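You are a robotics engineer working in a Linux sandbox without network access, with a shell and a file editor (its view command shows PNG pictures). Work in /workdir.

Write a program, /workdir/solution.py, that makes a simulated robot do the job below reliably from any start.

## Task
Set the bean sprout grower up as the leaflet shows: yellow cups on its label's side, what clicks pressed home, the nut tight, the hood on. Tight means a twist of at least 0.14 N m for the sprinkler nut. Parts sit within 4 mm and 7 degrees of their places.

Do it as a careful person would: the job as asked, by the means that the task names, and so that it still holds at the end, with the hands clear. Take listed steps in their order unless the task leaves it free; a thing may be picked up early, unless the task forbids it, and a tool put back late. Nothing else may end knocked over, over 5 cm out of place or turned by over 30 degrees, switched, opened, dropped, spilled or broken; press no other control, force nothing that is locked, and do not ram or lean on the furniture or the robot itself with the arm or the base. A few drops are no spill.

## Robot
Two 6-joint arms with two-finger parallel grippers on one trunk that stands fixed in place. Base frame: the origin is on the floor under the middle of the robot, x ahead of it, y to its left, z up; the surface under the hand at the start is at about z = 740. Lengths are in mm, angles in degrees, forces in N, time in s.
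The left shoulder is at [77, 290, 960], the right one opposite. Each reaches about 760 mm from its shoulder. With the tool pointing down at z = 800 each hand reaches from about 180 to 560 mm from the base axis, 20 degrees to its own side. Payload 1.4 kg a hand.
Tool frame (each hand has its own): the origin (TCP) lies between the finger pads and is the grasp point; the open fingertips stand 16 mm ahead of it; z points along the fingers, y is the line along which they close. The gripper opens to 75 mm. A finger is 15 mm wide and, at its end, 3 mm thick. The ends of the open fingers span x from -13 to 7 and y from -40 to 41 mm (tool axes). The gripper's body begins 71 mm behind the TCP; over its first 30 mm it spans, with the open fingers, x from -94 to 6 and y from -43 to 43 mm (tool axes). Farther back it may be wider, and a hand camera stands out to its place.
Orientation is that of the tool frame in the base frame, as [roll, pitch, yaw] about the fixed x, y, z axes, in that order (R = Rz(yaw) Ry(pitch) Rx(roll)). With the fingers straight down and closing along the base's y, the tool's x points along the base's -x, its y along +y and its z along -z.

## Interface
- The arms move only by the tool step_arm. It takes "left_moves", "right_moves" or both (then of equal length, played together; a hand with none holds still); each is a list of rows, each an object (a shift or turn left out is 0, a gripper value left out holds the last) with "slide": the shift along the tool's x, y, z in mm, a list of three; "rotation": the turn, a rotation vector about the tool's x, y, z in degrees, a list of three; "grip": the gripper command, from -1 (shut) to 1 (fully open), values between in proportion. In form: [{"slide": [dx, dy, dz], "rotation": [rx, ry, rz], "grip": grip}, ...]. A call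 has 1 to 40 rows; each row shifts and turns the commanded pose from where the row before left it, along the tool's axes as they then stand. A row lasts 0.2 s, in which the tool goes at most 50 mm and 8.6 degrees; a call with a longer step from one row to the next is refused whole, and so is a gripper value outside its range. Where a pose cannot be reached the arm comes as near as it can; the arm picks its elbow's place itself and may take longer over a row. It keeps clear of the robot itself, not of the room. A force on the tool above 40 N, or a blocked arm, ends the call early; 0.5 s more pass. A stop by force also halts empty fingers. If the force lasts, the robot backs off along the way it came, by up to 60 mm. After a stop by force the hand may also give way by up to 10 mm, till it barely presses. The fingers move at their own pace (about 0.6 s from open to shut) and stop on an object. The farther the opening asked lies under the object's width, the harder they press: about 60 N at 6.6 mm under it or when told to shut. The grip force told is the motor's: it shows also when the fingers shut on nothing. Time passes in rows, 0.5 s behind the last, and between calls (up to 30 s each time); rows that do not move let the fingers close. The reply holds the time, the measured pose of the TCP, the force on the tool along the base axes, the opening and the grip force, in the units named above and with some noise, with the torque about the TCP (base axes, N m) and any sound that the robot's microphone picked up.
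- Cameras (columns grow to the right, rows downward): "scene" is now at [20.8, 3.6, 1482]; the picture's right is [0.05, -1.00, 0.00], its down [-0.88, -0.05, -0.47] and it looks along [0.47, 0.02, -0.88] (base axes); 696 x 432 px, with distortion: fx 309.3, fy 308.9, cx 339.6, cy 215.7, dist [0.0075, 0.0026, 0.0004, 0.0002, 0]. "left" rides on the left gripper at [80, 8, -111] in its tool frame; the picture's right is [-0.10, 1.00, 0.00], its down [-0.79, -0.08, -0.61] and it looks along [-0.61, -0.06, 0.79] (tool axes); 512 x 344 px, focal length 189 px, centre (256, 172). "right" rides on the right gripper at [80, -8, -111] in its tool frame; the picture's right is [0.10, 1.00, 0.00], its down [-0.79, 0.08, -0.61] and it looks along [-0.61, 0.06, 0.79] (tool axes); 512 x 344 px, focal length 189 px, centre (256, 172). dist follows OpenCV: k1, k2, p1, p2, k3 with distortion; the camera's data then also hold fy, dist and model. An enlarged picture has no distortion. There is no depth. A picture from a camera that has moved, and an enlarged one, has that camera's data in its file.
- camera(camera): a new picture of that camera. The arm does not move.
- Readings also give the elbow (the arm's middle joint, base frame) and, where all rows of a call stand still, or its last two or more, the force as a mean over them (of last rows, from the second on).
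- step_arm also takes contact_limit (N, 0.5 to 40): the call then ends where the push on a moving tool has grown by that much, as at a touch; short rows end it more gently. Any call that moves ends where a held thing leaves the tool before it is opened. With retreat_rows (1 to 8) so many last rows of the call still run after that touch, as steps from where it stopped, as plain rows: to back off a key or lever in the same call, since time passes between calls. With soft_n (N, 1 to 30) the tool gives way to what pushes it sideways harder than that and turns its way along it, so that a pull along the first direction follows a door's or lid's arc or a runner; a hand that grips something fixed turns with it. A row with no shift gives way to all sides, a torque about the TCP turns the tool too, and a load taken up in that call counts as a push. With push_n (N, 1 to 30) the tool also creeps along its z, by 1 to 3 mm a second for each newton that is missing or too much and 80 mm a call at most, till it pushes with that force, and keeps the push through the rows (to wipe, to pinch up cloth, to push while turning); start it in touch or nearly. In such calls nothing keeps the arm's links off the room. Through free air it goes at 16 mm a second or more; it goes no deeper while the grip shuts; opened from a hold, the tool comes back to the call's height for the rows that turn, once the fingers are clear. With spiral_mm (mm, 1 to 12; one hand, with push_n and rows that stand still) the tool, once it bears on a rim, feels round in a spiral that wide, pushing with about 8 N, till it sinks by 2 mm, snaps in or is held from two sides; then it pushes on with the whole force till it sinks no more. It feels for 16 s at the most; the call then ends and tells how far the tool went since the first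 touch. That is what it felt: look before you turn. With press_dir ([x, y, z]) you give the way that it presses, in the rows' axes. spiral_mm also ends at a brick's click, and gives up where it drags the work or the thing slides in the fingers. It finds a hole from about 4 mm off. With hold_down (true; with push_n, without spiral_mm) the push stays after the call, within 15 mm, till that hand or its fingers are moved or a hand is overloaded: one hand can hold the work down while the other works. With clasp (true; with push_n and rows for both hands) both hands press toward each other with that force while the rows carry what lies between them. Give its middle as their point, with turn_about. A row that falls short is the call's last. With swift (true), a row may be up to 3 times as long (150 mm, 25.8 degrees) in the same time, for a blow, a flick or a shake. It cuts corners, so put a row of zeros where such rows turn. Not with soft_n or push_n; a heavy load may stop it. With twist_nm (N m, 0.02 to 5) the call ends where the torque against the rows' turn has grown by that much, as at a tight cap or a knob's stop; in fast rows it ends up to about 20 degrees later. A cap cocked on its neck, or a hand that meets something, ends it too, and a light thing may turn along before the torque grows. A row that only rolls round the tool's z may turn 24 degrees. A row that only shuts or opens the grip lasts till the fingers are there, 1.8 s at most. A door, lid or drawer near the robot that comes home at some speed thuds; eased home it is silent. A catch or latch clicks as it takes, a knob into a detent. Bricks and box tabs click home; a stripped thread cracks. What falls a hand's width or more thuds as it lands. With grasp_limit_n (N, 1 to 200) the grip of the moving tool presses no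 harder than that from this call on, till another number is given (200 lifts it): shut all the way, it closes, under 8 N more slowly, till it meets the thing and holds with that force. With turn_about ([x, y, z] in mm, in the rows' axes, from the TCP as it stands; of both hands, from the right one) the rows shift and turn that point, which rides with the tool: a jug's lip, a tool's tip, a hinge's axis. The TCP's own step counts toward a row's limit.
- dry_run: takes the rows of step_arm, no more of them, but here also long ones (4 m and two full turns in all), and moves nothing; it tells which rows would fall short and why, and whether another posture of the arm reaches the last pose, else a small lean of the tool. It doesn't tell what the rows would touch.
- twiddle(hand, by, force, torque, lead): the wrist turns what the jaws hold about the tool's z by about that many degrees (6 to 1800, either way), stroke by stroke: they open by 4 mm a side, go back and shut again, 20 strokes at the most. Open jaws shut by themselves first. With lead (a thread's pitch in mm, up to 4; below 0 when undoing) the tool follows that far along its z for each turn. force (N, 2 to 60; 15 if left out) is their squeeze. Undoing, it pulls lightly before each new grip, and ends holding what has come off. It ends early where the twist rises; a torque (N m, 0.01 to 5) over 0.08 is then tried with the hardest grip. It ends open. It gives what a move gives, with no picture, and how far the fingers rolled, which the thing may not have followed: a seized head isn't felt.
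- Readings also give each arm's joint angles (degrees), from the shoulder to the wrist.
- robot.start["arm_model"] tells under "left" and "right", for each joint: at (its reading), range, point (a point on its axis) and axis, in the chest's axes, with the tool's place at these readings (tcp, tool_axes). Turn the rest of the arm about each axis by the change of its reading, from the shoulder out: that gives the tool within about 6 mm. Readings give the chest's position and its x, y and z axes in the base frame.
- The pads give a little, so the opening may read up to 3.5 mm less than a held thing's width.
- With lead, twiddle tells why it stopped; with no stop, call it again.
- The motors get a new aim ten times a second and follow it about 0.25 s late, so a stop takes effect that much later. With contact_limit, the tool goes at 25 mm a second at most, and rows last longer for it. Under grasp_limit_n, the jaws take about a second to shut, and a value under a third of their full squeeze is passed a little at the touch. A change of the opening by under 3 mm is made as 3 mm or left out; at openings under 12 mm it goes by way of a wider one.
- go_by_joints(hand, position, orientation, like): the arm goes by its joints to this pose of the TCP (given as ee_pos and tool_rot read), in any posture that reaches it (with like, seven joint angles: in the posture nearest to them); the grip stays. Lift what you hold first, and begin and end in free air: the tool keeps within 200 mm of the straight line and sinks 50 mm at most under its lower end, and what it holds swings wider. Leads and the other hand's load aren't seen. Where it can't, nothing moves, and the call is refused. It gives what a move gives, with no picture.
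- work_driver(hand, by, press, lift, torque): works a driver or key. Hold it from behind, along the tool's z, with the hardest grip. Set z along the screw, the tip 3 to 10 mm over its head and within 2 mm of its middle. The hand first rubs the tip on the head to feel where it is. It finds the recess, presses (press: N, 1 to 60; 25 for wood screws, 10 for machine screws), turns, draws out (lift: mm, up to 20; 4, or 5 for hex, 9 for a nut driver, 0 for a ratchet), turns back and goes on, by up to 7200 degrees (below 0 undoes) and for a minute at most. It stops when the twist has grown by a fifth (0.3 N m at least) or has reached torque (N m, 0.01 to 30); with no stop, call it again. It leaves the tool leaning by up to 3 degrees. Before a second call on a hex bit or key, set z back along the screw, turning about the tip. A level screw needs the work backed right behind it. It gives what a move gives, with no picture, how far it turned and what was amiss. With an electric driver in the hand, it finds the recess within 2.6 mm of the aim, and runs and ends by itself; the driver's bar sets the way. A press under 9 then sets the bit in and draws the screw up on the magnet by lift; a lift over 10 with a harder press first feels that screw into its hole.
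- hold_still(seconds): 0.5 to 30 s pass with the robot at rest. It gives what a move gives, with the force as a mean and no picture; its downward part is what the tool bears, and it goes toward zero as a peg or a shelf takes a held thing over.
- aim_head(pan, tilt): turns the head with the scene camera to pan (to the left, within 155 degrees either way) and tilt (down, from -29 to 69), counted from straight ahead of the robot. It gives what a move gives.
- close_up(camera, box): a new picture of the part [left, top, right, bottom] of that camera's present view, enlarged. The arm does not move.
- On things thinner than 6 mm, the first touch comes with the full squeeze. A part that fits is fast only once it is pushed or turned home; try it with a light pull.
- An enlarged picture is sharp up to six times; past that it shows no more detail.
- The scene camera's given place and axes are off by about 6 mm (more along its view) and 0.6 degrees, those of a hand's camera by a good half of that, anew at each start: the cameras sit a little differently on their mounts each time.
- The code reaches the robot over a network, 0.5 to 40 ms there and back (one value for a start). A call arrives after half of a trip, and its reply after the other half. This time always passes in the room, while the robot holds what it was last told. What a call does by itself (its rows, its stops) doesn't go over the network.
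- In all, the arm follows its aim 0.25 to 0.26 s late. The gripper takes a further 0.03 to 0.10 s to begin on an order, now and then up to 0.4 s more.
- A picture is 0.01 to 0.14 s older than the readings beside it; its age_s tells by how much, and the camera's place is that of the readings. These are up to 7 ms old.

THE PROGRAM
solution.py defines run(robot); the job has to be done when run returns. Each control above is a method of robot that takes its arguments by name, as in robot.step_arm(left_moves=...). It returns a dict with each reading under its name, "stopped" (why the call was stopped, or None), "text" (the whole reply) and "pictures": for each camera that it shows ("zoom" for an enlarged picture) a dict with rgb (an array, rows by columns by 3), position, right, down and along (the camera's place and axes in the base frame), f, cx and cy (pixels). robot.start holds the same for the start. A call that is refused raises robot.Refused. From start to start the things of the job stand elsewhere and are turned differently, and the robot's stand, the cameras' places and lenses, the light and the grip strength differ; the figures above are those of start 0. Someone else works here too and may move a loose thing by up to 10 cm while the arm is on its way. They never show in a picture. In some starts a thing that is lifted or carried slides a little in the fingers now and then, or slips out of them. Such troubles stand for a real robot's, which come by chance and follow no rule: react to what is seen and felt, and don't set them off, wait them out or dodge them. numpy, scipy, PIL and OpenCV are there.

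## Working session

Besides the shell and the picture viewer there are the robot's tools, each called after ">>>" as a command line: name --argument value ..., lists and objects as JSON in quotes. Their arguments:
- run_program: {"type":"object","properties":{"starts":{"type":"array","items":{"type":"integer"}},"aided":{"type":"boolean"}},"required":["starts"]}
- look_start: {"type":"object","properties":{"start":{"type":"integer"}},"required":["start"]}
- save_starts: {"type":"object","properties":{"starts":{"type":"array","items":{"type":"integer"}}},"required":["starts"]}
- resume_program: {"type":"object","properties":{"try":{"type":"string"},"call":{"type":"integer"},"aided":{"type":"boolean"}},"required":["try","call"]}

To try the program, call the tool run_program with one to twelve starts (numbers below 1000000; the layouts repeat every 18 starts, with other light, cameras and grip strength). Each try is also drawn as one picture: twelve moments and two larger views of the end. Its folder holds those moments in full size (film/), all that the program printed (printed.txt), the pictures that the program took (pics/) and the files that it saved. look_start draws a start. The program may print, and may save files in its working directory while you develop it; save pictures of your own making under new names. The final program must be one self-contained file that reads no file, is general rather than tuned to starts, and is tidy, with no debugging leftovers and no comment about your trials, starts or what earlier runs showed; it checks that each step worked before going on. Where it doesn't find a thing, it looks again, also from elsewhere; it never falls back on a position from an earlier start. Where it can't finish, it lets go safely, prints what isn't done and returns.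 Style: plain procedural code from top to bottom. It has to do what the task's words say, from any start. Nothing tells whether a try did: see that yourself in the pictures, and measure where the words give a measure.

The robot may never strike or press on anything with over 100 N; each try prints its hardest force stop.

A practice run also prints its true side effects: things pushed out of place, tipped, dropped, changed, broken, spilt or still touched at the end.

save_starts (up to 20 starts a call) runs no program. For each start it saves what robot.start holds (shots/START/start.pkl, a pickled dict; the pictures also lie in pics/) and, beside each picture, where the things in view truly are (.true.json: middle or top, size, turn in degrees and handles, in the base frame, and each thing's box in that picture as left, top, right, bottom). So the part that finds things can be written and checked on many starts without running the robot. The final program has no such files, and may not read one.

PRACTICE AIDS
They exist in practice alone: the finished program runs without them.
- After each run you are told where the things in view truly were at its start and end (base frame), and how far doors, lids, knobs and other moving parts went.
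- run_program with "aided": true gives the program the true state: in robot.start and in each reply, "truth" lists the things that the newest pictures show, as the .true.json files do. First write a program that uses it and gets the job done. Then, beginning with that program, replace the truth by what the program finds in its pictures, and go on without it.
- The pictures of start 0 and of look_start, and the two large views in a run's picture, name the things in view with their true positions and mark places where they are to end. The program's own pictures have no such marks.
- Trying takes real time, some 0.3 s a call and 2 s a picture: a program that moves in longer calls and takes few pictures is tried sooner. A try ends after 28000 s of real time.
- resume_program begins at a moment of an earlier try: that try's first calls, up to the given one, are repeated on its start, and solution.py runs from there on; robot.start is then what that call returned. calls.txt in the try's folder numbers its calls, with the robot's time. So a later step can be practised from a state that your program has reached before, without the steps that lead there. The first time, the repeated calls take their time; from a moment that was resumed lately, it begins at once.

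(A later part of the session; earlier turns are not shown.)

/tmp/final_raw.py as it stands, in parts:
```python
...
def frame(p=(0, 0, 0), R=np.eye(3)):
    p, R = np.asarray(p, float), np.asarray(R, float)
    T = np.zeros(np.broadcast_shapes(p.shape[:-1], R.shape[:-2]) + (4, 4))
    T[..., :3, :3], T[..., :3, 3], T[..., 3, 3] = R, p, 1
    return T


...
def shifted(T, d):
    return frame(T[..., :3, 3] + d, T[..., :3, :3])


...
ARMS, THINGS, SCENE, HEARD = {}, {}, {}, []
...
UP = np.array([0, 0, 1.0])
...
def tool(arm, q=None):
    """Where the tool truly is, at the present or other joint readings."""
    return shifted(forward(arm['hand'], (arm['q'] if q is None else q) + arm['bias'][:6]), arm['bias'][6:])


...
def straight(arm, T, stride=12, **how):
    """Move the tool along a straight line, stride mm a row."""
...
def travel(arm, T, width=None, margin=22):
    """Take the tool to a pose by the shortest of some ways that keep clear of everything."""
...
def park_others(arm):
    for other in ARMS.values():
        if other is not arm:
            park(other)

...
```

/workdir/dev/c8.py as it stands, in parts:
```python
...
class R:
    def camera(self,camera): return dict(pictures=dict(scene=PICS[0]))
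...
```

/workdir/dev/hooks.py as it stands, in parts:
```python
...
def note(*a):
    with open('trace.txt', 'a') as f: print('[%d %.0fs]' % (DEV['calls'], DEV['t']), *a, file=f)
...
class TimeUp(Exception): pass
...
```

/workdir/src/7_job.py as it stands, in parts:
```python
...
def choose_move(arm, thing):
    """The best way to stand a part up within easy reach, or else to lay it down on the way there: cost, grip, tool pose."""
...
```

```bash
cd /workdir && ls runs | tail -14; for s in 178 179; do echo == $s; awk '/===== pump/{f=1} f' runs/056_start$s/trace.txt | cut -c1-220 | head -70; done; cat build.sh; cat dev/hooks.py | head -120
```

```text
054_start163
055_start150
056_start165
056_start166
056_start167
056_start168
056_start169
056_start170
056_start171
056_start173
056_start175
056_start178
056_start179
056_start181
== 178
[75 116s] ===== pump
[75 116s] plan left pump cost inf lean 35 [744.31 306.22 740.01]
[75 116s] move left pump 235 (np.int64(50), 0, np.int64(50), 12, np.float64(212.38869094845393)) [352.82 534.26 774.71]
[75 116s] move right pump inf None None
[75 116s] travel right [ 230. -480. 1020.] len 661 lack 0.0
[77 125s] travel left [704.5  307.77 800.44] len 557 lack 0.0
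[79 130s] v044 sight 0.66 [ 4.71 -6.04 -1.24] [0.6  0.64 0.32] [4.02 5.49 3.62 1.14 1.13 2.07]
[79 130s] chi 3.8
[80 133s] miss [-1.62  2.71 -2.17]
[81 133s] v045 near 0.57 [ 1.52 -2.9   0.98] [  1.39   4.02 -10.84] 6
[82 136s] miss [ 2.18  3.16 -2.75]
[83 137s] miss [-1.02  1.37 -3.87]
[84 138s] miss [-1.12  2.23 -3.08]
[85 140s] miss [ 3.96  0.85 -2.07]
[86 140s] v046 near 0.52 [-0.23 -0.22  0.53] [ 4.75  1.31 -2.79] 0
[87 141s] miss [ 5.72  1.97 -0.64]
[88 142s] miss [4.63 0.8  0.75]
[89 143s] miss [ 9.95  1.19 -2.08]
[90 145s] miss [-9.09  1.23 -5.22]
[91 145s] v047 near 0.48 [ 2.26 -1.47  1.92] [-5.24  1.11 -7.01] 0
[92 146s] miss [17.97  0.25 -3.64]
[93 148s] miss [-9.16  1.51 -6.8 ]
[94 150s] miss [ 7.83 -0.18 -5.49]
[95 151s] miss [-7.69  1.56 -6.96]
[96 151s] v048 near 0.48 [1.42 0.23 1.09] [-5.72  0.59 -7.84] 0
[97 153s] width 0.0
[98 154s] TROUBLE the fingers did not close on the pump 
[98 154s] ===== pump
[99 155s] travel left [ 230.  480. 1020.] len 591 lack 0.0
[104 164s] v049 retank 0.65 [-0.33  0.   -1.33] -0.07417737263796143
[107 164s] v050 pump 0.80 [754.19 305.9  739.99] tilt 0 depth -4.5 raw 0.80 sup 0.79 col 0.91
[107 164s] stock missing [] tank [531, 51, 774] 0; hood [531, -172, 814] 0; deck [530, 276, 764] 0; green cup [397, 347, 777] 0; green cup' [356, -200, 776] 0; yellow cup [376, -108, 777] 0; yellow cup' [429, 452, 776] 0
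[107 164s] plan left pump cost inf lean 35 [754.19 305.9  739.99]
[107 164s] move left pump 678 (np.int64(55), 0, np.int64(55), 12, np.float64(654.7648582292535)) [352.32 533.86 773.88]
[107 164s] move right pump inf None None
[108 166s] travel left [713.71 319.14 796.82] len 597 lack 0.0
[110 171s] v051 sight 0.65 [ 3.43 -2.88 -0.65] [0.72 0.35 0.72] [4.11 4.47 3.69 1.11 1.18 2.09]
[110 171s] chi 2.1
[111 175s] miss [-8.06  2.64 -2.38]
[112 176s] miss [ 1.22  0.88 -2.97]
[113 176s] v052 near 0.47 [1.45 0.36 1.82] [ 3.59 -0.75 -9.56] 6
[114 178s] miss [-0.81  1.45 -3.69]
[115 180s] miss [ 5.37 -1.53 -1.5 ]
[116 181s] miss [ 4.73 -0.6  -2.21]
[117 182s] miss [ 3.76 -0.66 -1.42]
[118 182s] v053 near 0.41 [ 1.03 -1.63 -0.44] [ 5.22 -0.8  -4.56] 0
[119 184s] miss [-4.76 -0.56 -6.93]
[120 185s] miss [ 3.23  0.12 -1.87]
[121 186s] miss [ 9.15 -1.4  -1.62]
[122 188s] miss [ 1.76 -2.3  -5.59]
[123 188s] v054 near 0.42 [1.23 1.03 1.41] [ 3.15 -4.33 -5.65] 0
[124 190s] miss [ 0.96  0.   -4.  ]
[125 191s] miss [ 3.96 -4.71 -6.32]
[126 192s] miss [ 6.14 -1.14 -4.26]
[127 194s] miss [18.4  -6.49 -3.31]
[128 194s] v055 near 0.46 [-0.16  0.09 -1.06] [17.8  -6.69 -5.1 ] 0
[129 195s] width 0.0
[130 196s] TROUBLE the fingers did not close on the pump 
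[130 196s] ===== pump
[131 197s] travel left [ 230.  480. 1020.] len 593 lack 0.0
[136 206s] v056 retank 0.67 [ 0.04  0.01 -1.33] 0.03301409199925436
[139 206s] v057 pump 0.81 [767.84 299.86 739.91] tilt 0 depth -4.9 raw 0.81 sup 0.78 col 0.97
[139 206s] stock missing [] tank [531, 51, 774] 0; hood [531, -172, 814] 0; deck [530, 276, 764] 0; green cup [397, 347, 777] 0; green cup' [356, -200, 776] 0; yellow cup [376, -108, 777] 0; yellow cup' [429, 452, 776] 0
[139 206s] plan left pump cost inf lean 35 [767.84 299.86 739.91]
[139 206s] move left pump inf None None
[139 206s] move right pump inf None None
[139 206s] TROUBLE no hand can take the pump 
[139 206s] ===== pump
[145 211s] v058 retank 0.67 [-0.02  0.   -1.36] 0.0005434007359271173
[145 211s] search ['pump'] right [ 270. -550.  950.] 129.99209183671053 41.35 259.34999999999997
== 179
[87 134s] ===== pump
[87 134s] plan left pump cost inf lean 35 [736.91 420.96 740.11]
[87 134s] move left pump 245 (np.int64(55), 0, np.int64(55), 12, np.float64(224.9519887811716)) [352.32 533.86 773.88]
[87 134s] move right pump inf None None
[87 134s] travel right [ 230. -480. 1020.] len 672 lack 0.0
[89 142s] travel left [694.93 413.75 796.94] len 593 lack 0.0
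[91 148s] v044 sight 0.29 [  7.24 -10.45   6.27] [ 4.02  0.13 -0.67] [4.43 5.94 3.68 1.14 1.14 2.07]
[92 148s] v045 sight 0.64 [ 18.44 -54.18  -0.87] [0.98 1.5  5.21] [14.38 14.91 14.4   4.04  4.04 14.01]
[92 148s] chi 15.3
[92 148s] ===== pump
[93 150s] travel left [ 230.  480. 1020.] len 594 lack 0.0
[98 156s] v046 retank 0.67 [-0.32 -0.13 -1.45] -0.037862244740958215
[101 156s] v047 pump 0.75 [792.12 422.37 739.83] tilt 0 depth -8.7 raw 0.75 sup 0.77 col 0.95
[101 156s] stock missing [] tank [531, 46, 774] 0; hood [531, -176, 814] 0; deck [531, 271, 764] 0; green cup [443, 477, 773] 14; green cup' [356, -204, 777] 0; yellow cup [356, -114, 776] 0; yellow cup' [339, 362, 777] 
[101 156s] plan left pump cost inf lean 35 [792.12 422.37 739.83]
[101 156s] move left pump inf None None
[101 156s] move right pump inf None None
[101 156s] TROUBLE no hand can take the pump 
[101 156s] ===== pump
[107 161s] v048 retank 0.68 [ 0.   -0.   -1.47] -0.01381430583932703
[110 161s] v049 pump 0.75 [791.95 422.29 739.97] tilt 0 depth -8.7 raw 0.75 sup 0.77 col 0.95
[110 161s] stock missing [] tank [531, 46, 774] 0; hood [531, -176, 814] 0; deck [531, 271, 764] 0; green cup [443, 477, 773] 14; green cup' [356, -204, 777] 0; yellow cup [356, -114, 776] 0; yellow cup' [339, 362, 777] 
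[110 161s] plan left pump cost inf lean 35 [791.95 422.29 739.97]
[110 161s] move left pump inf None None
[110 161s] move right pump inf None None
[110 161s] TROUBLE no hand can take the pump 
[110 161s] ===== pump
[116 171s] v050 retank 0.69 [-0.01 -0.01 -1.46] -0.0016344209712074037
[116 171s] search ['pump'] right [ 350. -110.  950.] 163.23600385133187 90.28999999999999 346.31999999999994
[116 171s] travel right [ 350. -110.  950.] len 396 lack 0.0
[119 177s] v051 pump 0.66 [772.77 410.22 739.79] tilt 0 depth -11.6 raw 0.66 sup 0.67 col 0.81
[119 177s] stock missing [] tank [531, 46, 774] 0; hood [531, -176, 814] 0; deck [531, 271, 764] 0; green cup [443, 477, 773] 14; green cup' [356, -204, 777] 0; yellow cup [356, -114, 776] 0; yellow cup' [339, 362, 777] 
[119 177s] plan left pump cost inf lean 35 [772.77 410.22 739.79]
[119 177s] move left pump inf None None
[119 177s] move right pump inf None None
[119 177s] TROUBLE no hand can take the pump 
[119 177s] ===== pump
[123 184s] travel right [ 230. -480. 1020.] len 395 lack 0.0
[126 189s] v052 retank 0.69 [ 0.    0.01 -1.46] 0.0014128594041342285
[129 189s] v053 pump 0.75 [791.84 422.21 740.09] tilt 0 depth -9.1 raw 0.75 sup 0.77 col 0.88
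[129 189s] stock missing [] tank [531, 46, 774] 0; hood [531, -176, 814] 0; deck [531, 271, 764] 0; green cup [443, 477, 773] 14; green cup' [356, -204, 777] 0; yellow cup [356, -114, 776] 0; yellow cup' [339, 362, 777] 
[129 189s] plan left pump cost inf lean 35 [791.84 422.21 740.09]
[129 189s] move left pump inf None None
[129 189s] move right pump inf None None
[129 189s] TROUBLE no hand can take the pump 
[129 189s] ===== pump
[135 194s] v054 retank 0.68 [ 0.   -0.01 -1.47] 0.0009871269464635096
[138 194s] v055 pump 0.75 [791.95 422.29 739.97] tilt 0 depth -8.7 raw 0.75 sup 0.77 col 0.95
[138 194s] stock missing [] tank [531, 46, 774] 0; hood [531, -176, 814] 0; deck [531, 271, 764] 0; green cup [443, 477, 773] 14; green cup' [356, -204, 777] 0; yellow cup [356, -114, 776] 0; yellow cup' [339, 362, 777] 
[138 194s] plan left pump cost inf lean 35 [791.95 422.29 739.97]
[138 194s] move left pump inf None None
[138 194s] move right pump inf None None
[138 194s] TROUBLE no hand can take the pump 
[138 194s] ===== pump
[144 204s] v056 retank 0.68 [-0.01 -0.   -1.45] -0.004171115547887211
[147 204s] v057 pump 0.75 [792.13 422.38 739.8 ] tilt 0 depth -8.7 raw 0.75 sup 0.77 col 0.95
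[147 204s] stock missing [] tank [531, 46, 774] 0; hood [531, -176, 814] 0; deck [531, 271, 764] 0; green cup [443, 477, 773] 14; green cup' [356, -204, 777] 0; yellow cup [356, -114, 776] 0; yellow cup' [339, 362, 777] 
[147 204s] plan left pump cost inf lean 35 [792.13 422.38 739.8 ]
[147 204s] move left pump inf None None
[147 204s] move right pump inf None None
[147 204s] TROUBLE no hand can take the pump 
[147 204s] ===== pump
[153 210s] v058 retank 0.68 [ 0.   -0.01 -1.45] 0.004216584858961231
[153 210s] search ['pump'] right [ 350. -110.  950.] 163.23600385133187 50.29 306.31999999999994
[153 210s] travel right [ 350. -110.  950.] len 394 lack 0.0
[156 215s] v059 pump 0.68 [773.08 410.12 739.94] tilt 0 depth -11.0 raw 0.68 sup 0.63 col 0.66
[156 215s] stock missing [] tank [531, 46, 774] 0; hood [531, -176, 814] 0; deck [531, 271, 764] 0; green cup [443, 477, 773] 14; green cup' [356, -204, 777] 0; yellow cup [356, -114, 776] 0; yellow cup' [339, 362, 777] 
[156 215s] plan left pump cost inf lean 35 [773.08 410.12 739.94]
[156 215s] move left pump inf None None
[156 215s] move right pump inf None None
#!/bin/sh
# usage: build.sh [extra python appended]
cd /workdir
cat src/1_kin.py src/2_vis.py src/3_parts.py src/4_arm.py src/5_look.py src/6_survey.py src/7_job.py dev/hooks.py > solution.py
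echo "STOP = ${STOP:-99}" >> solution.py
for f in "$@"; do cat $f >> solution.py; done
python3 -c "import solution"
if [ -n "$STATE" ]; then echo "STATE = '$(base64 -w0 $STATE)'" >> solution.py; fi

# ================================================================ development hooks
import pickle, time
np.set_printoptions(precision=2, suppress=True, linewidth=200)
DEV = dict(n=0, calls=0, t=0, fits=[])
def note(*a):
    with open('trace.txt', 'a') as f: print('[%d %.0fs]' % (DEV['calls'], DEV['t']), *a, file=f)
def begin_log(robot):
    for name in ('step_arm', 'go_by_joints', 'close_up', 'camera', 'aim_head', 'hold_still', 'twiddle'):
        def wrap(f):
            def g(**k):
                DEV['calls'] += 1
                r = f(**k)
                if 'truth' in r: DEV['truth'] = r['truth']
                return r
            return g
        setattr(robot, name, wrap(getattr(robot, name)))
def log_reply(arm, control, reply):
    DEV['t'] = reply['t']; DEV['reply'] = reply
    if reply['t'] > LIMIT: raise TimeUp()
    extra = [l for l in reply['text'].split('\n') if l.split(':')[0] not in reply and 'joints allow' not in l and l.strip()]
    if np.abs(arm['q'] - arm['aim']).max() > 8 and control == 'step_arm':
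        note('LAG', arm['q'], arm['aim'], [l for l in reply['text'].split('\n') if not l.startswith(('left', 'right', 'chest', 'head'))], reply[arm['hand'] + '_wrist_force'])
    known = ('t', 'stopped', 'text', 'pictures', 'truth', 'chest position', 'chest axes', 'head pan, tilt')
    extra += ['%s=%s' % kv for kv in reply.items() if kv[0] not in known and not kv[0].startswith(('left', 'right'))]
    extra = [e for e in extra if not e.startswith(('stops so far', 'stopped in'))]
    if reply['stopped'] or extra: note('REPLY', control, reply['stopped'], extra)
def where(arm, seat, tag):
    D = inv(seat) @ tool(arm) @ inv(arm['grip']); r = DEV['reply']; h = arm['hand']
    note(tag, D[:3, 3], rotvec(D[:3, :3]), 'F', r[h + '_wrist_force'], 'w', arm['width'])
def show(tag, view, items, blockers, score, *more):
    DEV['n'] += 1
    im = np.ascontiguousarray((255 * (view['rgb'] / 255.) ** 0.7).astype(np.uint8)[..., ::-1])
    for shape, T in items:
        p, _ = edge_points(view, shape, T, blockers, 250)
        for u in pixels(view, apply(inv(view['pose']) @ T, p)):
            cv2.circle(im, tuple(np.round(u * 16).astype(int).tolist()), 8, (255, 255, 0), -1, cv2.LINE_AA, 4)
    cv2.imwrite('v%03d_%s.jpg' % (DEV['n'], tag), im)
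    note('v%03d' % DEV['n'], tag, '%.2f' % score, *more)
    with open('fits.pkl', 'ab') as f:
        pickle.dump(dict(n=DEV['n'], tag=tag, call=DEV['calls'], pose=view['pose'], T=items[0][1], score=score,
                         things={k: (t['kind'], t['pose'], t['fitted']) for k, t in THINGS.items()},
                         arms={h: dict(tool=tool(a), width=a['width'], q=a['q'], held=a['held'] and a['held']['name']) for h, a in ARMS.items()},
                         f=view['f'], centre=view['centre']), f)
def checkpoint(name, done):
    state = dict(calls=DEV['calls'], things=THINGS, done=done, heard=HEARD, scene={k: v if k != 'lens' else dict({a: v[a] for a in ('f', 'size', 'centre', 'pose', 'grey')}, tone=v['tone'].clip(0, 255).astype(np.uint8)) for k, v in SCENE.items() if k != 'robot'},
                 arms={h: {k: (v if k != 'lens' else {a: v[a] for a in ('f', 'size', 'centre')}) for k, v in a.items() if k != 'robot'} for h, a in ARMS.items()})
    pickle.dump(state, open('state_%04d_%s.pkl' % (DEV['calls'], name.replace(' ', '_')), 'wb'))
    note('checkpoint', name)
STATE = None
def resume(robot, done):
    if STATE is None: return False
    import base64
    s = pickle.loads(base64.b64decode(STATE)); THINGS.update(s['things']); SCENE.update(s['scene']); SCENE['robot'] = robot; done.update(s['done']); SCENE['lens']['tone'] = np.float32(SCENE['lens']['tone']); DEV['calls'] = s['calls']
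    for h, a in s['arms'].items(): ARMS[h] = dict(dict(shut=False), **a, robot=robot)
    if 'robot' not in THINGS: THINGS['robot'] = dict(name='robot', kind='robot', pose=frame(), fitted=False)
    for t in THINGS.values(): t['solids'] = SOLIDS.get(t['kind'], t.get('solids'))
    return True
def truth_nut(thread, gap, skew):
    d = {t['name'][-5:]: t['yaw'] for t in DEV.get('truth', []) if any(k in t['name'] for k in ('nut', 'cross', 'tank', 'riser'))}
    note('thread %.2f gap %.2f skew %.1f' % (thread, gap, skew), d, 'rel', (d.get('r nut', 0) - d.get(' pipe', 0) + 180) % 360 - 180)

NAMES = {'cup deck': 'deck', 'soybean cup': 'yellow cup', 'mung bean cup': 'green cup', 'bean weight': 'weight', 'sprinkler cross': 'cross','smoked hood': 'hood', 'drain cap': 'cap', 'water pump': 'pump', 'riser pipe': 'riser', 'sprinkler nut': 'nut'}
def report(robot):
    note('stock', 'missing', missing(), '; '.join('%s %s %.0f' % (k, centre(t).round().astype(int).tolist(), tilt(t['pose'])) for k, t in THINGS.items() if t['name'] in KIT))
_new_arm = new_arm
def new_arm(robot, hand):
    return _new_arm(robot, hand) if STATE is None else None

def log_lag(arm, way):
    if arm['astray'] or not way[1:4].any(): return
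    unit_wind = wind_up(arm, arm['q'], apply(tool(arm), PADS), 1)
    with open('lag.txt', 'a') as f:
        print(arm['hand'], arm['held']['kind'] if arm['held'] else 'none', *np.r_[way, arm['aim'] - arm['q'], unit_wind, arm['band'], arm['q']].round(3), file=f)
def seen_bias(arm, base, place):
    kind = arm['held']['kind']
    if kind not in ('riser', 'cross', 'nut', 'cap', 'pump'): return
    seat = look_at_work(arm, base) @ place
    P = arm['held']['pose']
    eye = (tool(arm) @ arm['mount'])[:3, 3]
    for z in (0, PARTS[kind]['entry']):
        foot = apply(P, [0, 0, z]); off = foot - apply(seat, [0, 0, z]); along = unit((foot - eye) * [1, 1, 0])
        note('SEEN', kind, 'z%.0f along %.2f across %.2f up %.2f' % (z, off @ along, off @ np.cross(UP, along), off[2]), 'tilt', rotvec((inv(seat) @ P)[:3, :3]))
def true_lean():
    return [(t['name'], t['centre'], t['tilt']) for t in DEV.get('truth', []) if t['name'] in ('riser pipe', 'sprinkler nut')]
def probe(arm):
    return False

LIMIT = 2400
class TimeUp(Exception): pass
_run = run
def run(robot):
    try: _run(robot)
    except TimeUp: print('dev time limit')
```

```bash
cd /workdir && cat dev/env.py | head -40; tail -n +1 runs/056_start178/lag.txt | awk 'NR>=1' | grep -n "^left none" | awk '{print $1, "way", $3,$4,$5,$6,$7,$8, "lag", $9,$10,$11,$12,$13,$14, "q", $27,$28,$29,$30,$31,$32}' | head -50; grep -E "bias" runs/056_start17[89]/trace.txt | cut -c1-200
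```

```text
import sys
for f in ('src/1_kin.py','src/2_vis.py','src/3_parts.py','dev/tools.py'):
    s=open('/workdir/'+f).read()
    if f.endswith('2_vis.py'): s=s.replace("    return points[keep], unit(step[keep])","    view['dbg']=index[keep],share[keep]\n    return points[keep], unit(step[keep])")
    exec(s)
7:left way -0.0 1.0 -1.0 1.0 1.0 0.0 lag -0.497 2.166 -1.912 1.313 0.835 0.621 q 0.769 79.655 32.852 20.735 -0.884 1.804
8:left way -0.0 1.0 -1.0 1.0 0.0 -0.0 lag -0.445 1.183 -0.021 0.058 0.577 -0.549 q 0.571 85.222 22.465 25.972 -0.543 1.678
9:left way -0.0 -1.0 1.0 -1.0 -0.0 0.0 lag -0.361 1.288 -4.498 2.607 -0.376 0.365 q 0.486 81.963 29.262 21.112 -0.747 1.964
10:left way -0.0 1.0 -1.0 1.0 0.0 -0.0 lag -0.353 2.772 -2.148 2.131 0.56 -0.519 q 0.479 84.099 24.651 24.108 -0.526 1.648
11:left way -0.0 0.0 -1.0 1.0 -0.0 0.0 lag -0.327 2.551 -2.346 2.101 -0.383 0.362 q 0.452 84.422 24.526 24.691 -0.74 1.967
12:left way -0.0 1.0 -1.0 1.0 0.0 -0.0 lag -0.333 0.119 2.446 -0.83 0.52 -0.492 q 0.426 86.812 19.704 27.641 -0.382 1.864
13:left way -0.0 -1.0 1.0 -1.0 -0.0 0.0 lag -0.323 -2.024 1.196 -0.458 -0.379 0.247 q 0.416 85.335 23.274 24.716 -0.639 2.325
14:left way -0.0 -1.0 1.0 0.0 0.0 -0.0 lag -0.311 -1.691 0.095 0.268 0.582 -0.669 q 0.404 84.338 24.914 25.496 -0.444 2.04
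15:left way -0.0 -0.0 -1.0 -1.0 -0.0 -0.0 lag -0.306 -2.698 2.493 -1.936 -0.392 -0.513 q 0.399 85.387 20.606 26.252 -0.627 1.885
16:left way -0.0 0.0 1.0 0.0 0.0 -0.0 lag -0.275 2.443 -3.693 1.795 0.647 -0.565 q 0.317 82.538 29.052 23.573 -0.421 1.69
17:left way -0.0 -0.0 -1.0 -0.0 -0.0 0.0 lag -0.327 -2.104 0.987 -1.029 0.422 -0.503 q 0.295 84.504 22.172 24.89 -0.226 1.663
18:left way -0.0 0.0 1.0 1.0 -0.0 0.0 lag -0.248 1.569 -0.564 0.49 -0.402 0.506 q 0.29 83.412 25.863 24.879 -0.528 1.819
19:left way -0.0 -0.0 -1.0 -0.0 0.0 -0.0 lag -0.267 -2.474 1.834 -1.508 0.475 -0.541 q 0.309 84.873 21.385 25.708 -0.248 1.666
20:left way -1.0 1.0 -1.0 1.0 1.0 1.0 lag -0.371 1.1 1.11 0.206 0.892 0.84 q 3.807 83.341 27.651 18.516 -16.168 -9.449
21:left way -0.0 -0.0 1.0 -0.0 0.0 0.0 lag -0.383 0.309 -1.631 0.133 0.477 0.601 q 3.741 81.53 32.273 16.722 -15.625 -9.103
22:left way -0.0 1.0 -1.0 1.0 0.0 0.0 lag -0.46 0.734 0.92 -0.478 0.419 0.469 q 3.709 86.229 22.783 21.157 -15.561 -8.701
23:left way -0.0 -0.0 1.0 -1.0 -0.0 -0.0 lag -0.306 -1.364 -0.076 -1.051 -0.416 -0.539 q 3.554 85.505 25.421 19.697 -15.687 -8.941
24:left way -0.0 0.0 -1.0 1.0 0.0 0.0 lag -0.28 1.825 -3.057 1.574 0.377 -0.528 q 3.528 84.822 26.677 18.955 -15.265 -8.951
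25:left way -0.0 1.0 -1.0 1.0 -0.0 0.0 lag -0.297 0.828 -2.086 1.602 -0.614 -0.518 q 3.542 85.819 24.626 19.941 -15.489 -8.95
26:left way -0.0 -0.0 -1.0 1.0 -0.0 -0.0 lag -0.337 -2.444 1.121 0.088 -0.423 -0.654 q 3.512 86.507 21.269 22.25 -15.757 -9.054
27:left way -0.0 0.0 1.0 -1.0 0.0 -0.0 lag -0.294 -0.934 2.996 -1.571 0.363 -0.47 q 3.469 87.504 21.234 21.439 -15.329 -9.238
28:left way -0.0 -1.0 1.0 -1.0 -0.0 0.0 lag -0.334 -1.704 -0.278 0.065 -0.724 0.643 q 3.491 85.768 25.588 19.348 -15.456 -9.103
29:left way -0.0 -0.0 -1.0 1.0 -0.0 -0.0 lag -0.268 -2.68 1.972 -0.867 -0.7 -0.484 q 3.386 86.732 21.498 22.796 -15.48 -9.224
30:left way 0.0 0.0 -0.0 -1.0 -0.0 0.0 lag 0.124 1.813 -1.987 1.1 -0.81 0.708 q 3.644 84.665 26.537 18.235 -15.409 -8.832
31:left way -0.0 1.0 -1.0 1.0 -0.0 0.0 lag -0.146 2.508 -2.772 2.233 -0.503 0.486 q 3.48 83.97 27.322 19.509 -15.716 -8.61
32:left way 0.0 1.0 -1.0 -0.0 -0.0 -0.0 lag 0.044 0.658 1.686 -1.222 -0.561 -0.615 q 3.724 86.901 21.784 22.434 -15.68 -8.757
33:left way -0.0 -1.0 1.0 -1.0 -0.0 -0.0 lag -0.157 -1.461 -0.386 -0.519 -0.566 -0.509 q 3.491 85.607 25.636 21.731 -15.653 -8.863
runs/056_start178/trace.txt:[37 61s] bias [-0.19 -0.3  -0.04 -2.18 -0.97 -3.36 -5.18  3.73 -1.65]
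runs/056_start178/trace.txt:[43 75s] bias [-0.8   0.45  0.22  0.7   2.15 -0.3   3.3  -1.31 -0.04]
runs/056_start179/trace.txt:[33 51s] bias [ -0.72  -0.37  -0.04  -3.3    0.9    3.5  -10.29   1.36  -2.6 ]
runs/056_start179/trace.txt:[39 64s] bias [-0.74  0.2   0.24  0.06  1.26 -0.38  0.02 -2.98 -0.54]
```

```bash
cd /workdir && python3 dev/mont.py /tmp/m.png 4 0.6 runs/056_start178/v044*.jpg runs/056_start178/v045*.jpg runs/056_start178/v046*.jpg runs/056_start178/v048*.jpg runs/056_start179/v044*.jpg runs/056_start179/v045*.jpg runs/056_start179/v047*.jpg runs/056_start179/v051*.jpg; cat src/3_parts.py | sed -n 1,127p
```

```text
# ---------------------------------------------------------------- the parts (origin: middle of the underside)

CORNERS = [(1, 1), (1, -1), (-1, 1), (-1, -1)]
QUARTERS = [frame(R=turn(2, a)) for a in (0, 90, 180, 270)]
BAR = np.array([(5.8, 4), (4.75, 5), (-4.75, 5), (-5.8, 4), (-5.8, -4), (-4.75, -5), (4.75, -5), (5.8, -4)])
SPOKE = loft([np.c_[np.full(8, x), size * BAR + [0, 5]] for x, size in ((11.5, 1), (44, 1), (45, 0.8), (45, 0))], True)
SHAPES = {
    'robot': block(163, 443, 700, 860),
    'board': block(169, 408.4, -9.5, 0),
    'basket': loft([rounded(142 - inset, 106 - inset, 25 - inset, z)
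                    for inset, z in ((20, 0), (0, 0), (0, 80), (3, 80), (3, 3))]),
    'leaflet': block(1, 208, 0, 312),
    'tank': join(square([(0, 0), (92, 0), (92, 37), (85, 37), (85, 48.3), (83.4, 51), (82, 51), (82, 6), (0, 6)]),
                 square([(25, 6), (23.6, 6), (23.6, 13), (21.4, 13), (21.4, 6), (20, 6)]),
                 lathe([(0, 6), (5, 6), (5, 13.7), (3.6, 16.1), (0, 16.1)], at=(0, -48), sides=20),
                 *[block(6, 6, 6, 39.5, (76 * a, 76 * b)) for a, b in CORNERS]),
    'cap': lathe([(4, 8), (5.5, 8), (5.5, 0), (11, 0), (11, 17), (8, 20), (0, 20)]),
    'pump': join(square([(0, 0), (18, 0), (20, 2), (20, 20), (9, 20)]),
                 lathe([(14, 20), (13.1, 20), (13.1, 30), (8.7, 30), (8.7, 18), (0, 18)])),
    'deck': join(square([(78, 0), (79.5, 0), (79.5, 4.5), (78, 4.5)]),
                 lathe([(16, 4.5), (15, 4.5), (15, 30), (8.5, 30), (8.5, 0)]),
                 *[loft([oblong(39.75, 39.75, 0, (39.75 * a, 39.75 * b), 8), ring(26.1, 0, 32, (40 * a, 40 * b), 45),
                         ring(26.1, 4.5, 32, (40 * a, 40 * b), 45), oblong(39.75, 39.75, 4.5, (39.75 * a, 39.75 * b), 8)])
                   for a, b in CORNERS]),
    'riser': lathe([(0, 0), (8, 0), (8, 82), (3.7, 82), (3.7, 105.8), (2.7, 106.8), (0, 106.8)], sides=24),
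    'holder': lathe([(0, 0), (16.1, 0), (16.1, 20), (8.8, 20), (8.8, 0)]),
    'cup': lathe([(0, 0), (23, 0), (25, 11.4), (29.3, 11.4), (29.3, 15.5), (27.3, 15.5), (27.3, 55), (24.1, 55),
                  (24.1, 20), (0, 20)]),
    'weight': join(lathe([(0, 0), (23, 0), (23, 2.5), (0, 2.5)]),
                   lathe([(0, 2.5), (7.1, 2.5), (7.1, 12.6), (9.1, 18.3), (9.1, 27), (5, 30.4), (0, 31)], True, sides=20)),
    'cross': join(lathe([(4.5, 4), (4.5, 0), (13.1, 0), (13.1, 10), (4.5, 10), (4.5, 4)]),
                  *[moved(SPOKE, T) for T in QUARTERS]),
    'nut': join(lathe([(0, 3.8), (15.1, 3.8), (15.1, 14.8), (5, 14.8)], sides=10),
                lathe([(0, 0), (8.8, 0), (8.8, 3.8)], sides=20),
                lathe([(5.3, 14.81), (4.3, 14.81), (4.3, 13.8)], sides=20)),
    'hood': join(square([(83, 99.8), (90.5, 99.8), (90.5, 104.8), (81.9, 104.8), (81.9, 99.8), (83, 99.8)]),
                 square([(88, 0), (90.5, 0), (90.5, 11.8), (86.7, 11.8), (86.7, 0), (88, 0)]),
                 lathe([(0, 105), (12.2, 105), (12.2, 115.5), (14, 119.2), (14, 126.5), (7, 128.4), (0, 129)], True)),
}

# Solids to keep clear of: x, y, bottom, top, half length, half width, corner radius, wall (99: filled)
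SOLIDS = {
    'robot': [(0, 0, 0, 860, 163, 445, 0, 999)] + [(60, y, 860, 1015, 61, 61, 61, 99) for y in (300, -300)],
    'table': [(0, 0, -60, 0, 900, 900, 0, 999)],
    'board': [(0, 0, -30, 0, 170, 410, 0, 999)],
    'basket': [(0, 0, 0, 82, 143, 107, 24, 999)],
    'leaflet': [(20, 0, 0, 312, 22, 210, 0, 99)],
    'peg': [(0, 0, 0, 20, 4.5, 4.5, 4.5, 99)],
    'tank': [(0, 0, 0, 37, 92, 92, 0, 10), (0, 0, 0, 51, 85, 85, 0, 3), (0, 0, 0, 6, 92, 92, 0, 99),
             (0, 0, 0, 13, 23.6, 23.6, 0, 2.2)],
    'cap': [(0, 0, 0, 20, 11, 11, 11, 99)],
    'pump': [(0, 0, 0, 20, 20, 20, 0, 99), (0, 0, 20, 30, 13.1, 13.1, 13.1, 99)],
    'deck': [(0, 0, 0, 4.5, 79.5, 79.5, 0, 99), (0, 0, 0, 30, 15, 15, 15, 99)],
    'riser': [(0, 0, 0, 82, 8, 8, 8, 99), (0, 0, 82, 107, 4, 4, 4, 99)],
    'holder': [(0, 0, 0, 20, 16, 16, 16, 99)],
    'cup': [(0, 0, 0, 55, 27.3, 27.3, 27.3, 3.2), (0, 0, 0, 33, 27.3, 27.3, 27.3, 99)],
    'weight': [(0, 0, 0, 3, 23, 23, 23, 99), (0, 0, 0, 31, 9.1, 9.1, 9.1, 99)],
    'cross': [(0, 0, 0, 10, 45, 5.6, 0, 99), (0, 0, 0, 10, 5.6, 45, 0, 99), (0, 0, 0, 10, 13.2, 13.2, 13.2, 99)],
    'nut': [(0, 0, 0, 15, 14.3, 14.3, 14.3, 99)],
    'hood': [(0, 0, 0, 105, 90.5, 90.5, 0, 99), (0, 0, 105, 129, 13.9, 13.9, 13.9, 99)],
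}

# width: between the pads; tips: height of the fingertips on the part; waist: height of the pads to turn it over;
# out: from the part's axis to the pads; facets: the turn from one grip to the next; squeeze: N; free: lift that frees it;
# repeat: turn that leaves it the same; entry: how far above its seat it starts to engage;
# play: how far off it may come down; weight: N, where it matters
PARTS = {
    'cap': dict(width=22, tips=4, waist=10, out=0, facets=5, squeeze=30, free=10, repeat=5, entry=9.3, play=0.8, weight=0),
    'pump': dict(width=26.2, tips=21, waist=27, out=0, facets=5, squeeze=50, free=10, repeat=90, entry=6.2, play=1.0, weight=0),
    'deck': dict(width=30, tips=9, waist=19, out=0, facets=5, squeeze=50, free=12, repeat=90, entry=11.5, play=1.0, weight=0),
    'riser': dict(width=16, tips=55, waist=55, out=0, facets=5, squeeze=50, free=28, repeat=5, entry=44, play=0.5, weight=0),
    'cup': dict(width=54.6, tips=33, waist=38, out=0, facets=5, squeeze=20, free=10, repeat=5, entry=11.4, play=1.2, weight=0),
    'weight': dict(width=18.2, tips=13, waist=22, out=0, facets=5, squeeze=30, free=10, repeat=5, entry=13.5, play=0.8, weight=0),
    'cross': dict(width=11.2, tips=-1, waist=6, out=28, facets=90, squeeze=50, free=15, repeat=90, entry=25, play=0.5, weight=0),
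    'nut': dict(width=28.5, tips=3, waist=8.5, out=0, facets=36, squeeze=9, free=10, repeat=1, entry=7, play=0.5, weight=0),
    'hood': dict(width=28, tips=112, waist=122, out=0, facets=5, squeeze=60, free=10, repeat=90, entry=14, play=1.0, weight=2.7),
}
CLICKING = ('cap', 'pump', 'riser')

# The fingers' sections: z, far x, outer and inner face (from the pad), near x
FINGER = np.array([(-58, -94, 30, 5, 6), (-45, -65, 20.4, 4, 6), (-30, -45, 14.1, 2, 6), (-15, -28, 7.7, 0.35, 6),
                   (-4.2, -22, 5.5, 0.45, 6), (3, -16, 4.3, 0.25, 6), (11.1, -9, 2.9, 0.35, 6), (16, -7, 2.95, 0.8, 4.2)])


def fingers(width, grow=0.0):
    rings = np.array([[[near + grow, outer + grow, z], [far - grow, inner + 0.5 + grow, z], [far - grow, inner - grow, z],
                       [near - 0.5 + grow, inner - grow, z]] for z, far, outer, inner, near in FINGER[int(grow == 0):]])
    rings = rings + [0, width / 2, grow]
    rings = np.concatenate([rings, np.tile(rings[-1].mean(0), (1, 4, 1))])
    return join(loft(rings, True), loft(rings[:, ::-1] * [1, -1, 1], True))


def hand_balls(hand, width):
    """Balls (x, y, z, radius) that fill the fingers, the gripper, its camera and the wrist."""
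    balls = [(-44, 0, -135, 32), (-44, 0, -166, 55), (-44, 0, -240, 50), (90, 9 * SIDE[hand], -121, 17)]
    balls += [(x, 6 * SIDE[hand], -122, 9) for x in (10, 25, 40, 55, 70)]
    balls += [(x, y, -86, 18) for x in (-80, -56, -32, -8) for y in (-29, 0, 29)]
    for z in (14.2, 9, 3, -4, -12, -22, -33, -45, -58):
        far, outer, near = (np.interp(z, FINGER[:, 0], FINGER[:, k]) for k in (1, 2, 4))
        r = outer / 2 + 0.3
        for x in np.linspace(far + r, near - r, 3 if z > 0 else 4):
            balls += [(x, side * (width / 2 + r), z, r) for side in (1, -1)]
    return np.array(balls)


def part_balls(kind):
    """Small balls on the rims of a part."""
    rims = [oblong(a - 2, b - 2, z, (x, y), 1 + int(max(a, b) / 14)) if corner == 0 else ring(a - 2, z, 8, (x, y))
            for x, y, low, high, a, b, corner, _ in SOLIDS[kind]
            for z in np.linspace(low + 2, high - 2, 2 + int((high - low) / 40))]
    return np.pad(np.concatenate(rims), ((0, 0), (0, 1)), constant_values=2)


def gaps(poses, balls, things):
    """For each pose of the balls, the least distance to each of the things."""
    points = poses[:, None, :3, 3] + balls[:, :3] @ poses[:, :3, :3].transpose(0, 2, 1)
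    least = np.full((len(poses), len(things)), 99.0)
    for k, thing in enumerate(things):
        p = apply(inv(thing['pose']), points)
        for x, y, low, high, a, b, corner, wall in thing['solids']:
            u, v = np.abs(p[..., 0] - x) - a + corner, np.abs(p[..., 1] - y) - b + corner
            side = np.hypot(np.maximum(u, 0), np.maximum(v, 0)) + np.minimum(np.maximum(u, v), 0) - corner
            side, up = np.maximum(side, -side - wall), np.maximum(p[..., 2] - high, low - p[..., 2])
            gap = np.hypot(np.maximum(side, 0), np.maximum(up, 0)) + np.minimum(np.maximum(side, up), 0)
            least[:, k] = np.minimum(least[:, k], (gap - balls[:, 3]).min(1))
    return least
```

View /tmp/m.png

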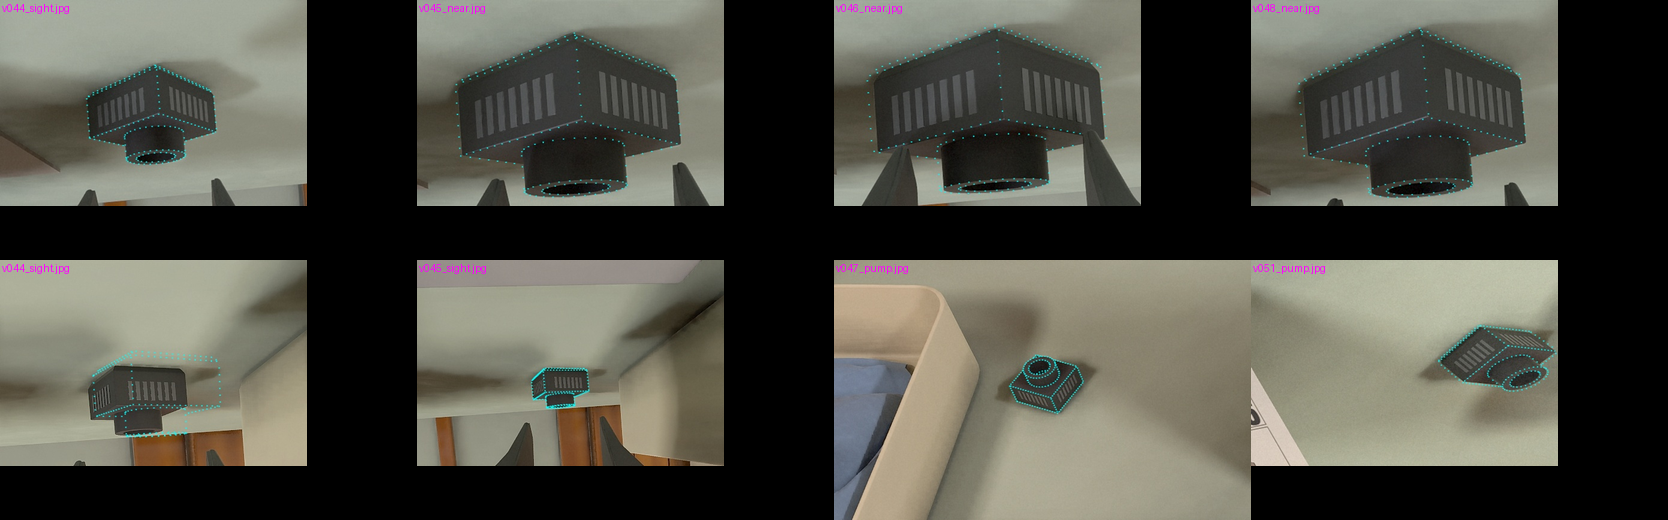

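```bash
cd /workdir && ls runs/056_start179/*.pkl; cat > /tmp/x.py <<'EOF'
def restage(things):
    arm, thing = ARMS['left'], things[0]
    cost, grip, down = choose_move(arm, thing)
    park_others(arm)
    def tp(tag):
        r = arm['robot'].camera(camera='scene')
        note(tag, [(t['name'], t['centre'], t['yaw']) for t in r['truth'] if 'pump' in t['name']], tool(arm)[:3, 3], arm['q'])
    tp('before')
    travel(arm, shifted(thing['pose'] @ grip @ frame([0, 0, -130]), 60 * UP), 40)
    tp('far')
    for back, up in ((100, 40), (70, 20), (40, 0)):
        straight(arm, shifted(thing['pose'] @ grip @ frame([0, 0, -back]), up * UP), 6)
        tp('back %d' % back)
    raise TimeUp()
EOF
STATE=$(ls runs/056_start179/state_*drain_cap.pkl) ./build.sh /tmp/x.py; sed -n 80,92p runs/056_start179/calls.txt | cut -c1-150
```

```text
runs/056_start179/fits.pkl
runs/056_start179/state_0087_drain_cap.pkl
80 127.3 s step_arm
81 128.6 s step_arm
82 130.0 s step_arm
83 131.3 s step_arm
84 132.2 s step_arm
85 134.0 s step_arm
86 134.0 s close_up
87 134.1 s close_up
88 141.5 s step_arm
89 142.3 s go_by_joints
90 147.7 s step_arm
91 147.8 s close_up
92 148.2 s close_up
```

>>> resume_program --try "056_start179" --call 87 --aided true

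```text
start 179: the program ran to its end; ended at 155 s after 11 calls; force stops 0; side effects: none; picture: runs/057_start179/film.png
truly, at the start (base frame, mm): cup deck middle [530.0, 275.0, 764.0], turned -90.0 degrees; soybean cup middle [338.0, 365.0, 776.0], turned -67.0 degrees; bean weight middle [313.0, 271.0, 764.0], turned -62.0 degrees; soybean cup middle [355.0, -110.0, 776.0], turned -90.0 degrees; bean weight middle [355.0, 128.0, 764.0], turned -90.0 degrees; mung bean cup middle [355.0, -200.0, 776.0], turned -90.0 degrees; bean weight middle [304.0, 2.0, 764.0], turned 14.0 degrees; mung bean cup middle [443.0, 481.0, 772.0], turned 21.0 degrees; bean weight middle [371.0, -34.0, 764.0], turned -87.0 degrees; sprinkler cross middle [355.0, -305.0, 762.0], turned -90.0 degrees; smoked hood middle [530.0, -172.0, 813.0], turned -90.0 degrees; drain cap middle [583.0, -313.0, 759.0], turned -94.0 degrees; water pump middle [737.0, 425.0, 755.0], turned -20.0 degrees; riser pipe middle [500.0, 412.0, 802.0], turned -90.0 degrees; sprinkler nut middle [590.0, -371.0, 751.0], turned -152.0 degrees
truly, at the end (base frame, mm): cup deck middle [530.0, 275.0, 764.0], turned -90.0 degrees; soybean cup middle [338.0, 365.0, 776.0], turned -67.0 degrees; bean weight middle [313.0, 271.0, 764.0], turned -62.0 degrees; soybean cup middle [355.0, -110.0, 776.0], turned -90.0 degrees; bean weight middle [355.0, 128.0, 764.0], turned -90.0 degrees; mung bean cup middle [355.0, -200.0, 776.0], turned -90.0 degrees; bean weight middle [304.0, 2.0, 764.0], turned 14.0 degrees; mung bean cup middle [443.0, 481.0, 772.0], turned 21.0 degrees; bean weight middle [371.0, -34.0, 764.0], turned -87.0 degrees; sprinkler cross middle [355.0, -305.0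, 762.0], turned -90.0 degrees; smoked hood middle [530.0, -172.0, 813.0], turned -90.0 degrees; drain cap middle [530.0, 2.0, 765.0], turned 169.0 degrees; water pump middle [739.0, 425.0, 755.0], turned -20.0 degrees; riser pipe middle [502.0, 412.0, 803.0], turned -93.0 degrees; sprinkler nut middle [590.0, -371.0, 751.0], turned -151.0 degrees; blue shorts middle [670.0, 591.0, 777.0], its own corners (two of the hem, then the upper outer ends) [[659.0, 546.0, 745.0], [789.0, 555.0, 745.0], [788.0, 659.0, 750.0], [640.0, 685.0, 746.0]], the middle of its top edge [745.0, 612.0, 745.0], 18% lying open
dev time limit
```

```bash
cd /workdir && cut -c1-220 runs/057_start179/trace.txt; cat runs/056_start179/printed.txt | head -5
```

```text
[87 0s] ===== pump
[87 0s] plan left pump cost inf lean 35 [736.91 420.96 740.11]
[87 0s] move left pump 245 (np.int64(55), 0, np.int64(55), 12, np.float64(224.9519887811716)) [352.32 533.86 773.88]
[87 0s] travel right [ 230. -480. 1020.] len 672 lack 0.0
[89 141s] before [('water pump', [737.0, 425.0, 755.0], -20.0)] [ 230.05  480.01 1019.66] [ 38.74   3.14  92.15  87.4   -0.01 -41.81]
[90 142s] travel left [622.27 401.27 908.56] len 415 lack 0.0
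[92 146s] far [('water pump', [737.0, 425.0, 755.0], -20.0)] [622.37 401.47 907.98] [10.73 36.09 88.91  3.85 -1.17 -3.28]
[94 149s] back 100 [('water pump', [737.0, 425.0, 755.0], -20.0)] [643.57 405.37 867.39] [10.74 44.38 84.15  0.9  -1.29 -3.78]
[96 151s] back 70 [('water pump', [737.0, 425.0, 755.0], -20.0)] [664.59 412.7  857.97] [10.57 50.24 75.49  4.1   0.62 -3.58]
[98 155s] back 40 [('water pump', [738.0, 425.0, 755.0], -20.0)] [684.66 409.46 768.2 ] [10.24 65.54 65.93  0.93 -0.37 -3.54]
pump: no hand can take the pump
pump: no hand can take the pump
pump: no hand can take the pump
pump: no hand can take the pump
pump: no hand can take the pump
```

```bash
cd /workdir && awk '{print $1, "way", $3,$4,$5,$6,$7,$8, "lag", $9,$10,$11,$12,$13,$14, "band", $21,$22,$23,$24,$25,$26, "q", $27,$28,$29,$30,$31,$32}' runs/057_start179/lag.txt; for s in 056_start179 056_start178 056_start166; do echo $s; awk '{print $1, $2, "way", $4,$5,$6, "lag", $10,$11,$12, "band", $22,$23,$24, "q", $28,$29,$30}' runs/$s/lag.txt | head -8; done; cat runs/057_start179/calls.txt | tail -12
```

```text
left way -0.0 1.0 -1.0 -1.0 0.0 -0.0 lag -0.378 1.248 -1.034 -1.043 -0.169 -0.424 band 0.2 1.3 0.62 0.75 0.55 0.6 q 10.741 44.385 84.15 0.899 -1.288 -3.776
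left way -0.0 1.0 -1.0 -1.0 0.0 0.0 lag -0.316 4.376 -0.12 -5.934 -1.104 0.583 band 0.2 1.297 0.65 0.779 0.55 0.6 q 10.572 50.236 75.488 4.104 0.625 -3.578
left way 0.0 1.0 -1.0 -1.0 -1.0 -0.0 lag 0.069 -0.02 -0.067 -3.561 -1.205 0.531 band 0.2 1.327 0.62 0.809 0.55 0.6 q 10.242 65.543 65.93 0.931 -0.369 -3.539
056_start179
right none way 1.0 -1.0 1.0 lag 1.45 -1.048 0.39 band 1.3 0.62 0.75 q 66.782 50.978 60.058
right none way 0.0 0.0 -1.0 lag 1.4 0.393 -0.258 band 1.317 0.65 0.72 q 67.079 51.092 57.846
right none way 0.0 0.0 1.0 lag 1.331 0.415 0.74 band 1.317 0.65 0.69 q 67.148 51.07 58.758
right cap way -1.0 -1.0 1.0 lag -1.913 -1.238 0.515 band 1.317 0.65 0.67 q 66.163 50.98 61.907
right cap way 1.0 1.0 -1.0 lag 1.264 0.376 -0.401 band 1.347 0.678 0.64 q 61.782 57.635 39.8
right cap way 0.0 -0.0 -1.0 lag -0.176 -0.206 -0.534 band 1.359 0.668 0.619 q 61.778 57.863 39.506
right cap way -1.0 1.0 -1.0 lag -2.147 0.824 -0.675 band 1.359 0.668 0.621 q 61.442 59.517 37.846
right cap way -0.0 0.0 -1.0 lag -0.519 -0.103 -0.429 band 1.389 0.698 0.636 q 61.375 59.68 37.485
056_start178
right none way 1.0 -1.0 -1.0 lag 1.092 -0.787 -0.484 band 1.3 0.62 0.75 q 42.858 99.412 1.596
right none way 1.0 -1.0 0.0 lag 1.153 -1.03 0.78 band 1.282 0.635 0.723 q 44.067 98.649 1.656
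right cap way -1.0 -1.0 1.0 lag -1.524 -1.319 1.231 band 1.278 0.665 0.723 q 41.609 98.088 4.337
right cap way 0.0 1.0 -1.0 lag 1.145 0.726 -0.981 band 1.292 0.695 0.753 q 57.252 65.034 31.01
right cap way -0.0 0.0 1.0 lag 0.058 -0.275 0.637 band 1.292 0.724 0.783 q 57.19 65.009 31.473
right none way -1.0 1.0 1.0 lag -2.329 1.608 0.374 band 1.292 0.724 0.779 q 53.033 69.091 32.823
left none way 1.0 -1.0 1.0 lag 2.166 -1.912 1.313 band 1.3 0.62 0.75 q 79.655 32.852 20.735
left none way 1.0 -1.0 1.0 lag 1.183 -0.021 0.058 band 1.33 0.65 0.78 q 85.222 22.465 25.972
056_start166
right none way 1.0 -1.0 -1.0 lag 0.889 -1.005 -0.353 band 1.3 0.62 0.75 q 29.774 120.348 8.66
right none way 1.0 -1.0 -0.0 lag 0.577 -0.513 -0.402 band 1.27 0.65 0.72 q 31.057 118.85 8.579
right cap way -1.0 -1.0 1.0 lag -1.309 -1.323 1.21 band 1.24 0.62 0.72 q 26.878 119.436 12.464
right cap way 1.0 1.0 -1.0 lag 1.175 0.83 -1.011 band 1.21 0.65 0.741 q 58.578 59.253 54.026
right cap way -0.0 1.0 1.0 lag 0.138 -0.387 1.224 band 1.218 0.68 0.771 q 58.442 59.573 54.263
right none way -1.0 -1.0 1.0 lag -1.992 -0.318 0.054 band 1.218 0.65 0.801 q 57.434 56.811 60.713
left none way 1.0 -1.0 -1.0 lag 1.178 -0.798 -1.036 band 1.3 0.62 0.75 q 53.843 72.409 32.801
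left none way 1.0 -1.0 -0.0 lag 1.79 -1.542 -0.566 band 1.289 0.637 0.779 q 54.342 72.043 32.279
87 134.1 s close_up
88 140.9 s step_arm
89 141.0 s camera
90 141.7 s go_by_joints
91 146.0 s step_arm
92 146.0 s camera
93 148.6 s step_arm
94 148.6 s camera
95 151.2 s step_arm
96 151.2 s camera
97 154.6 s step_arm
98 154.6 s camera
```

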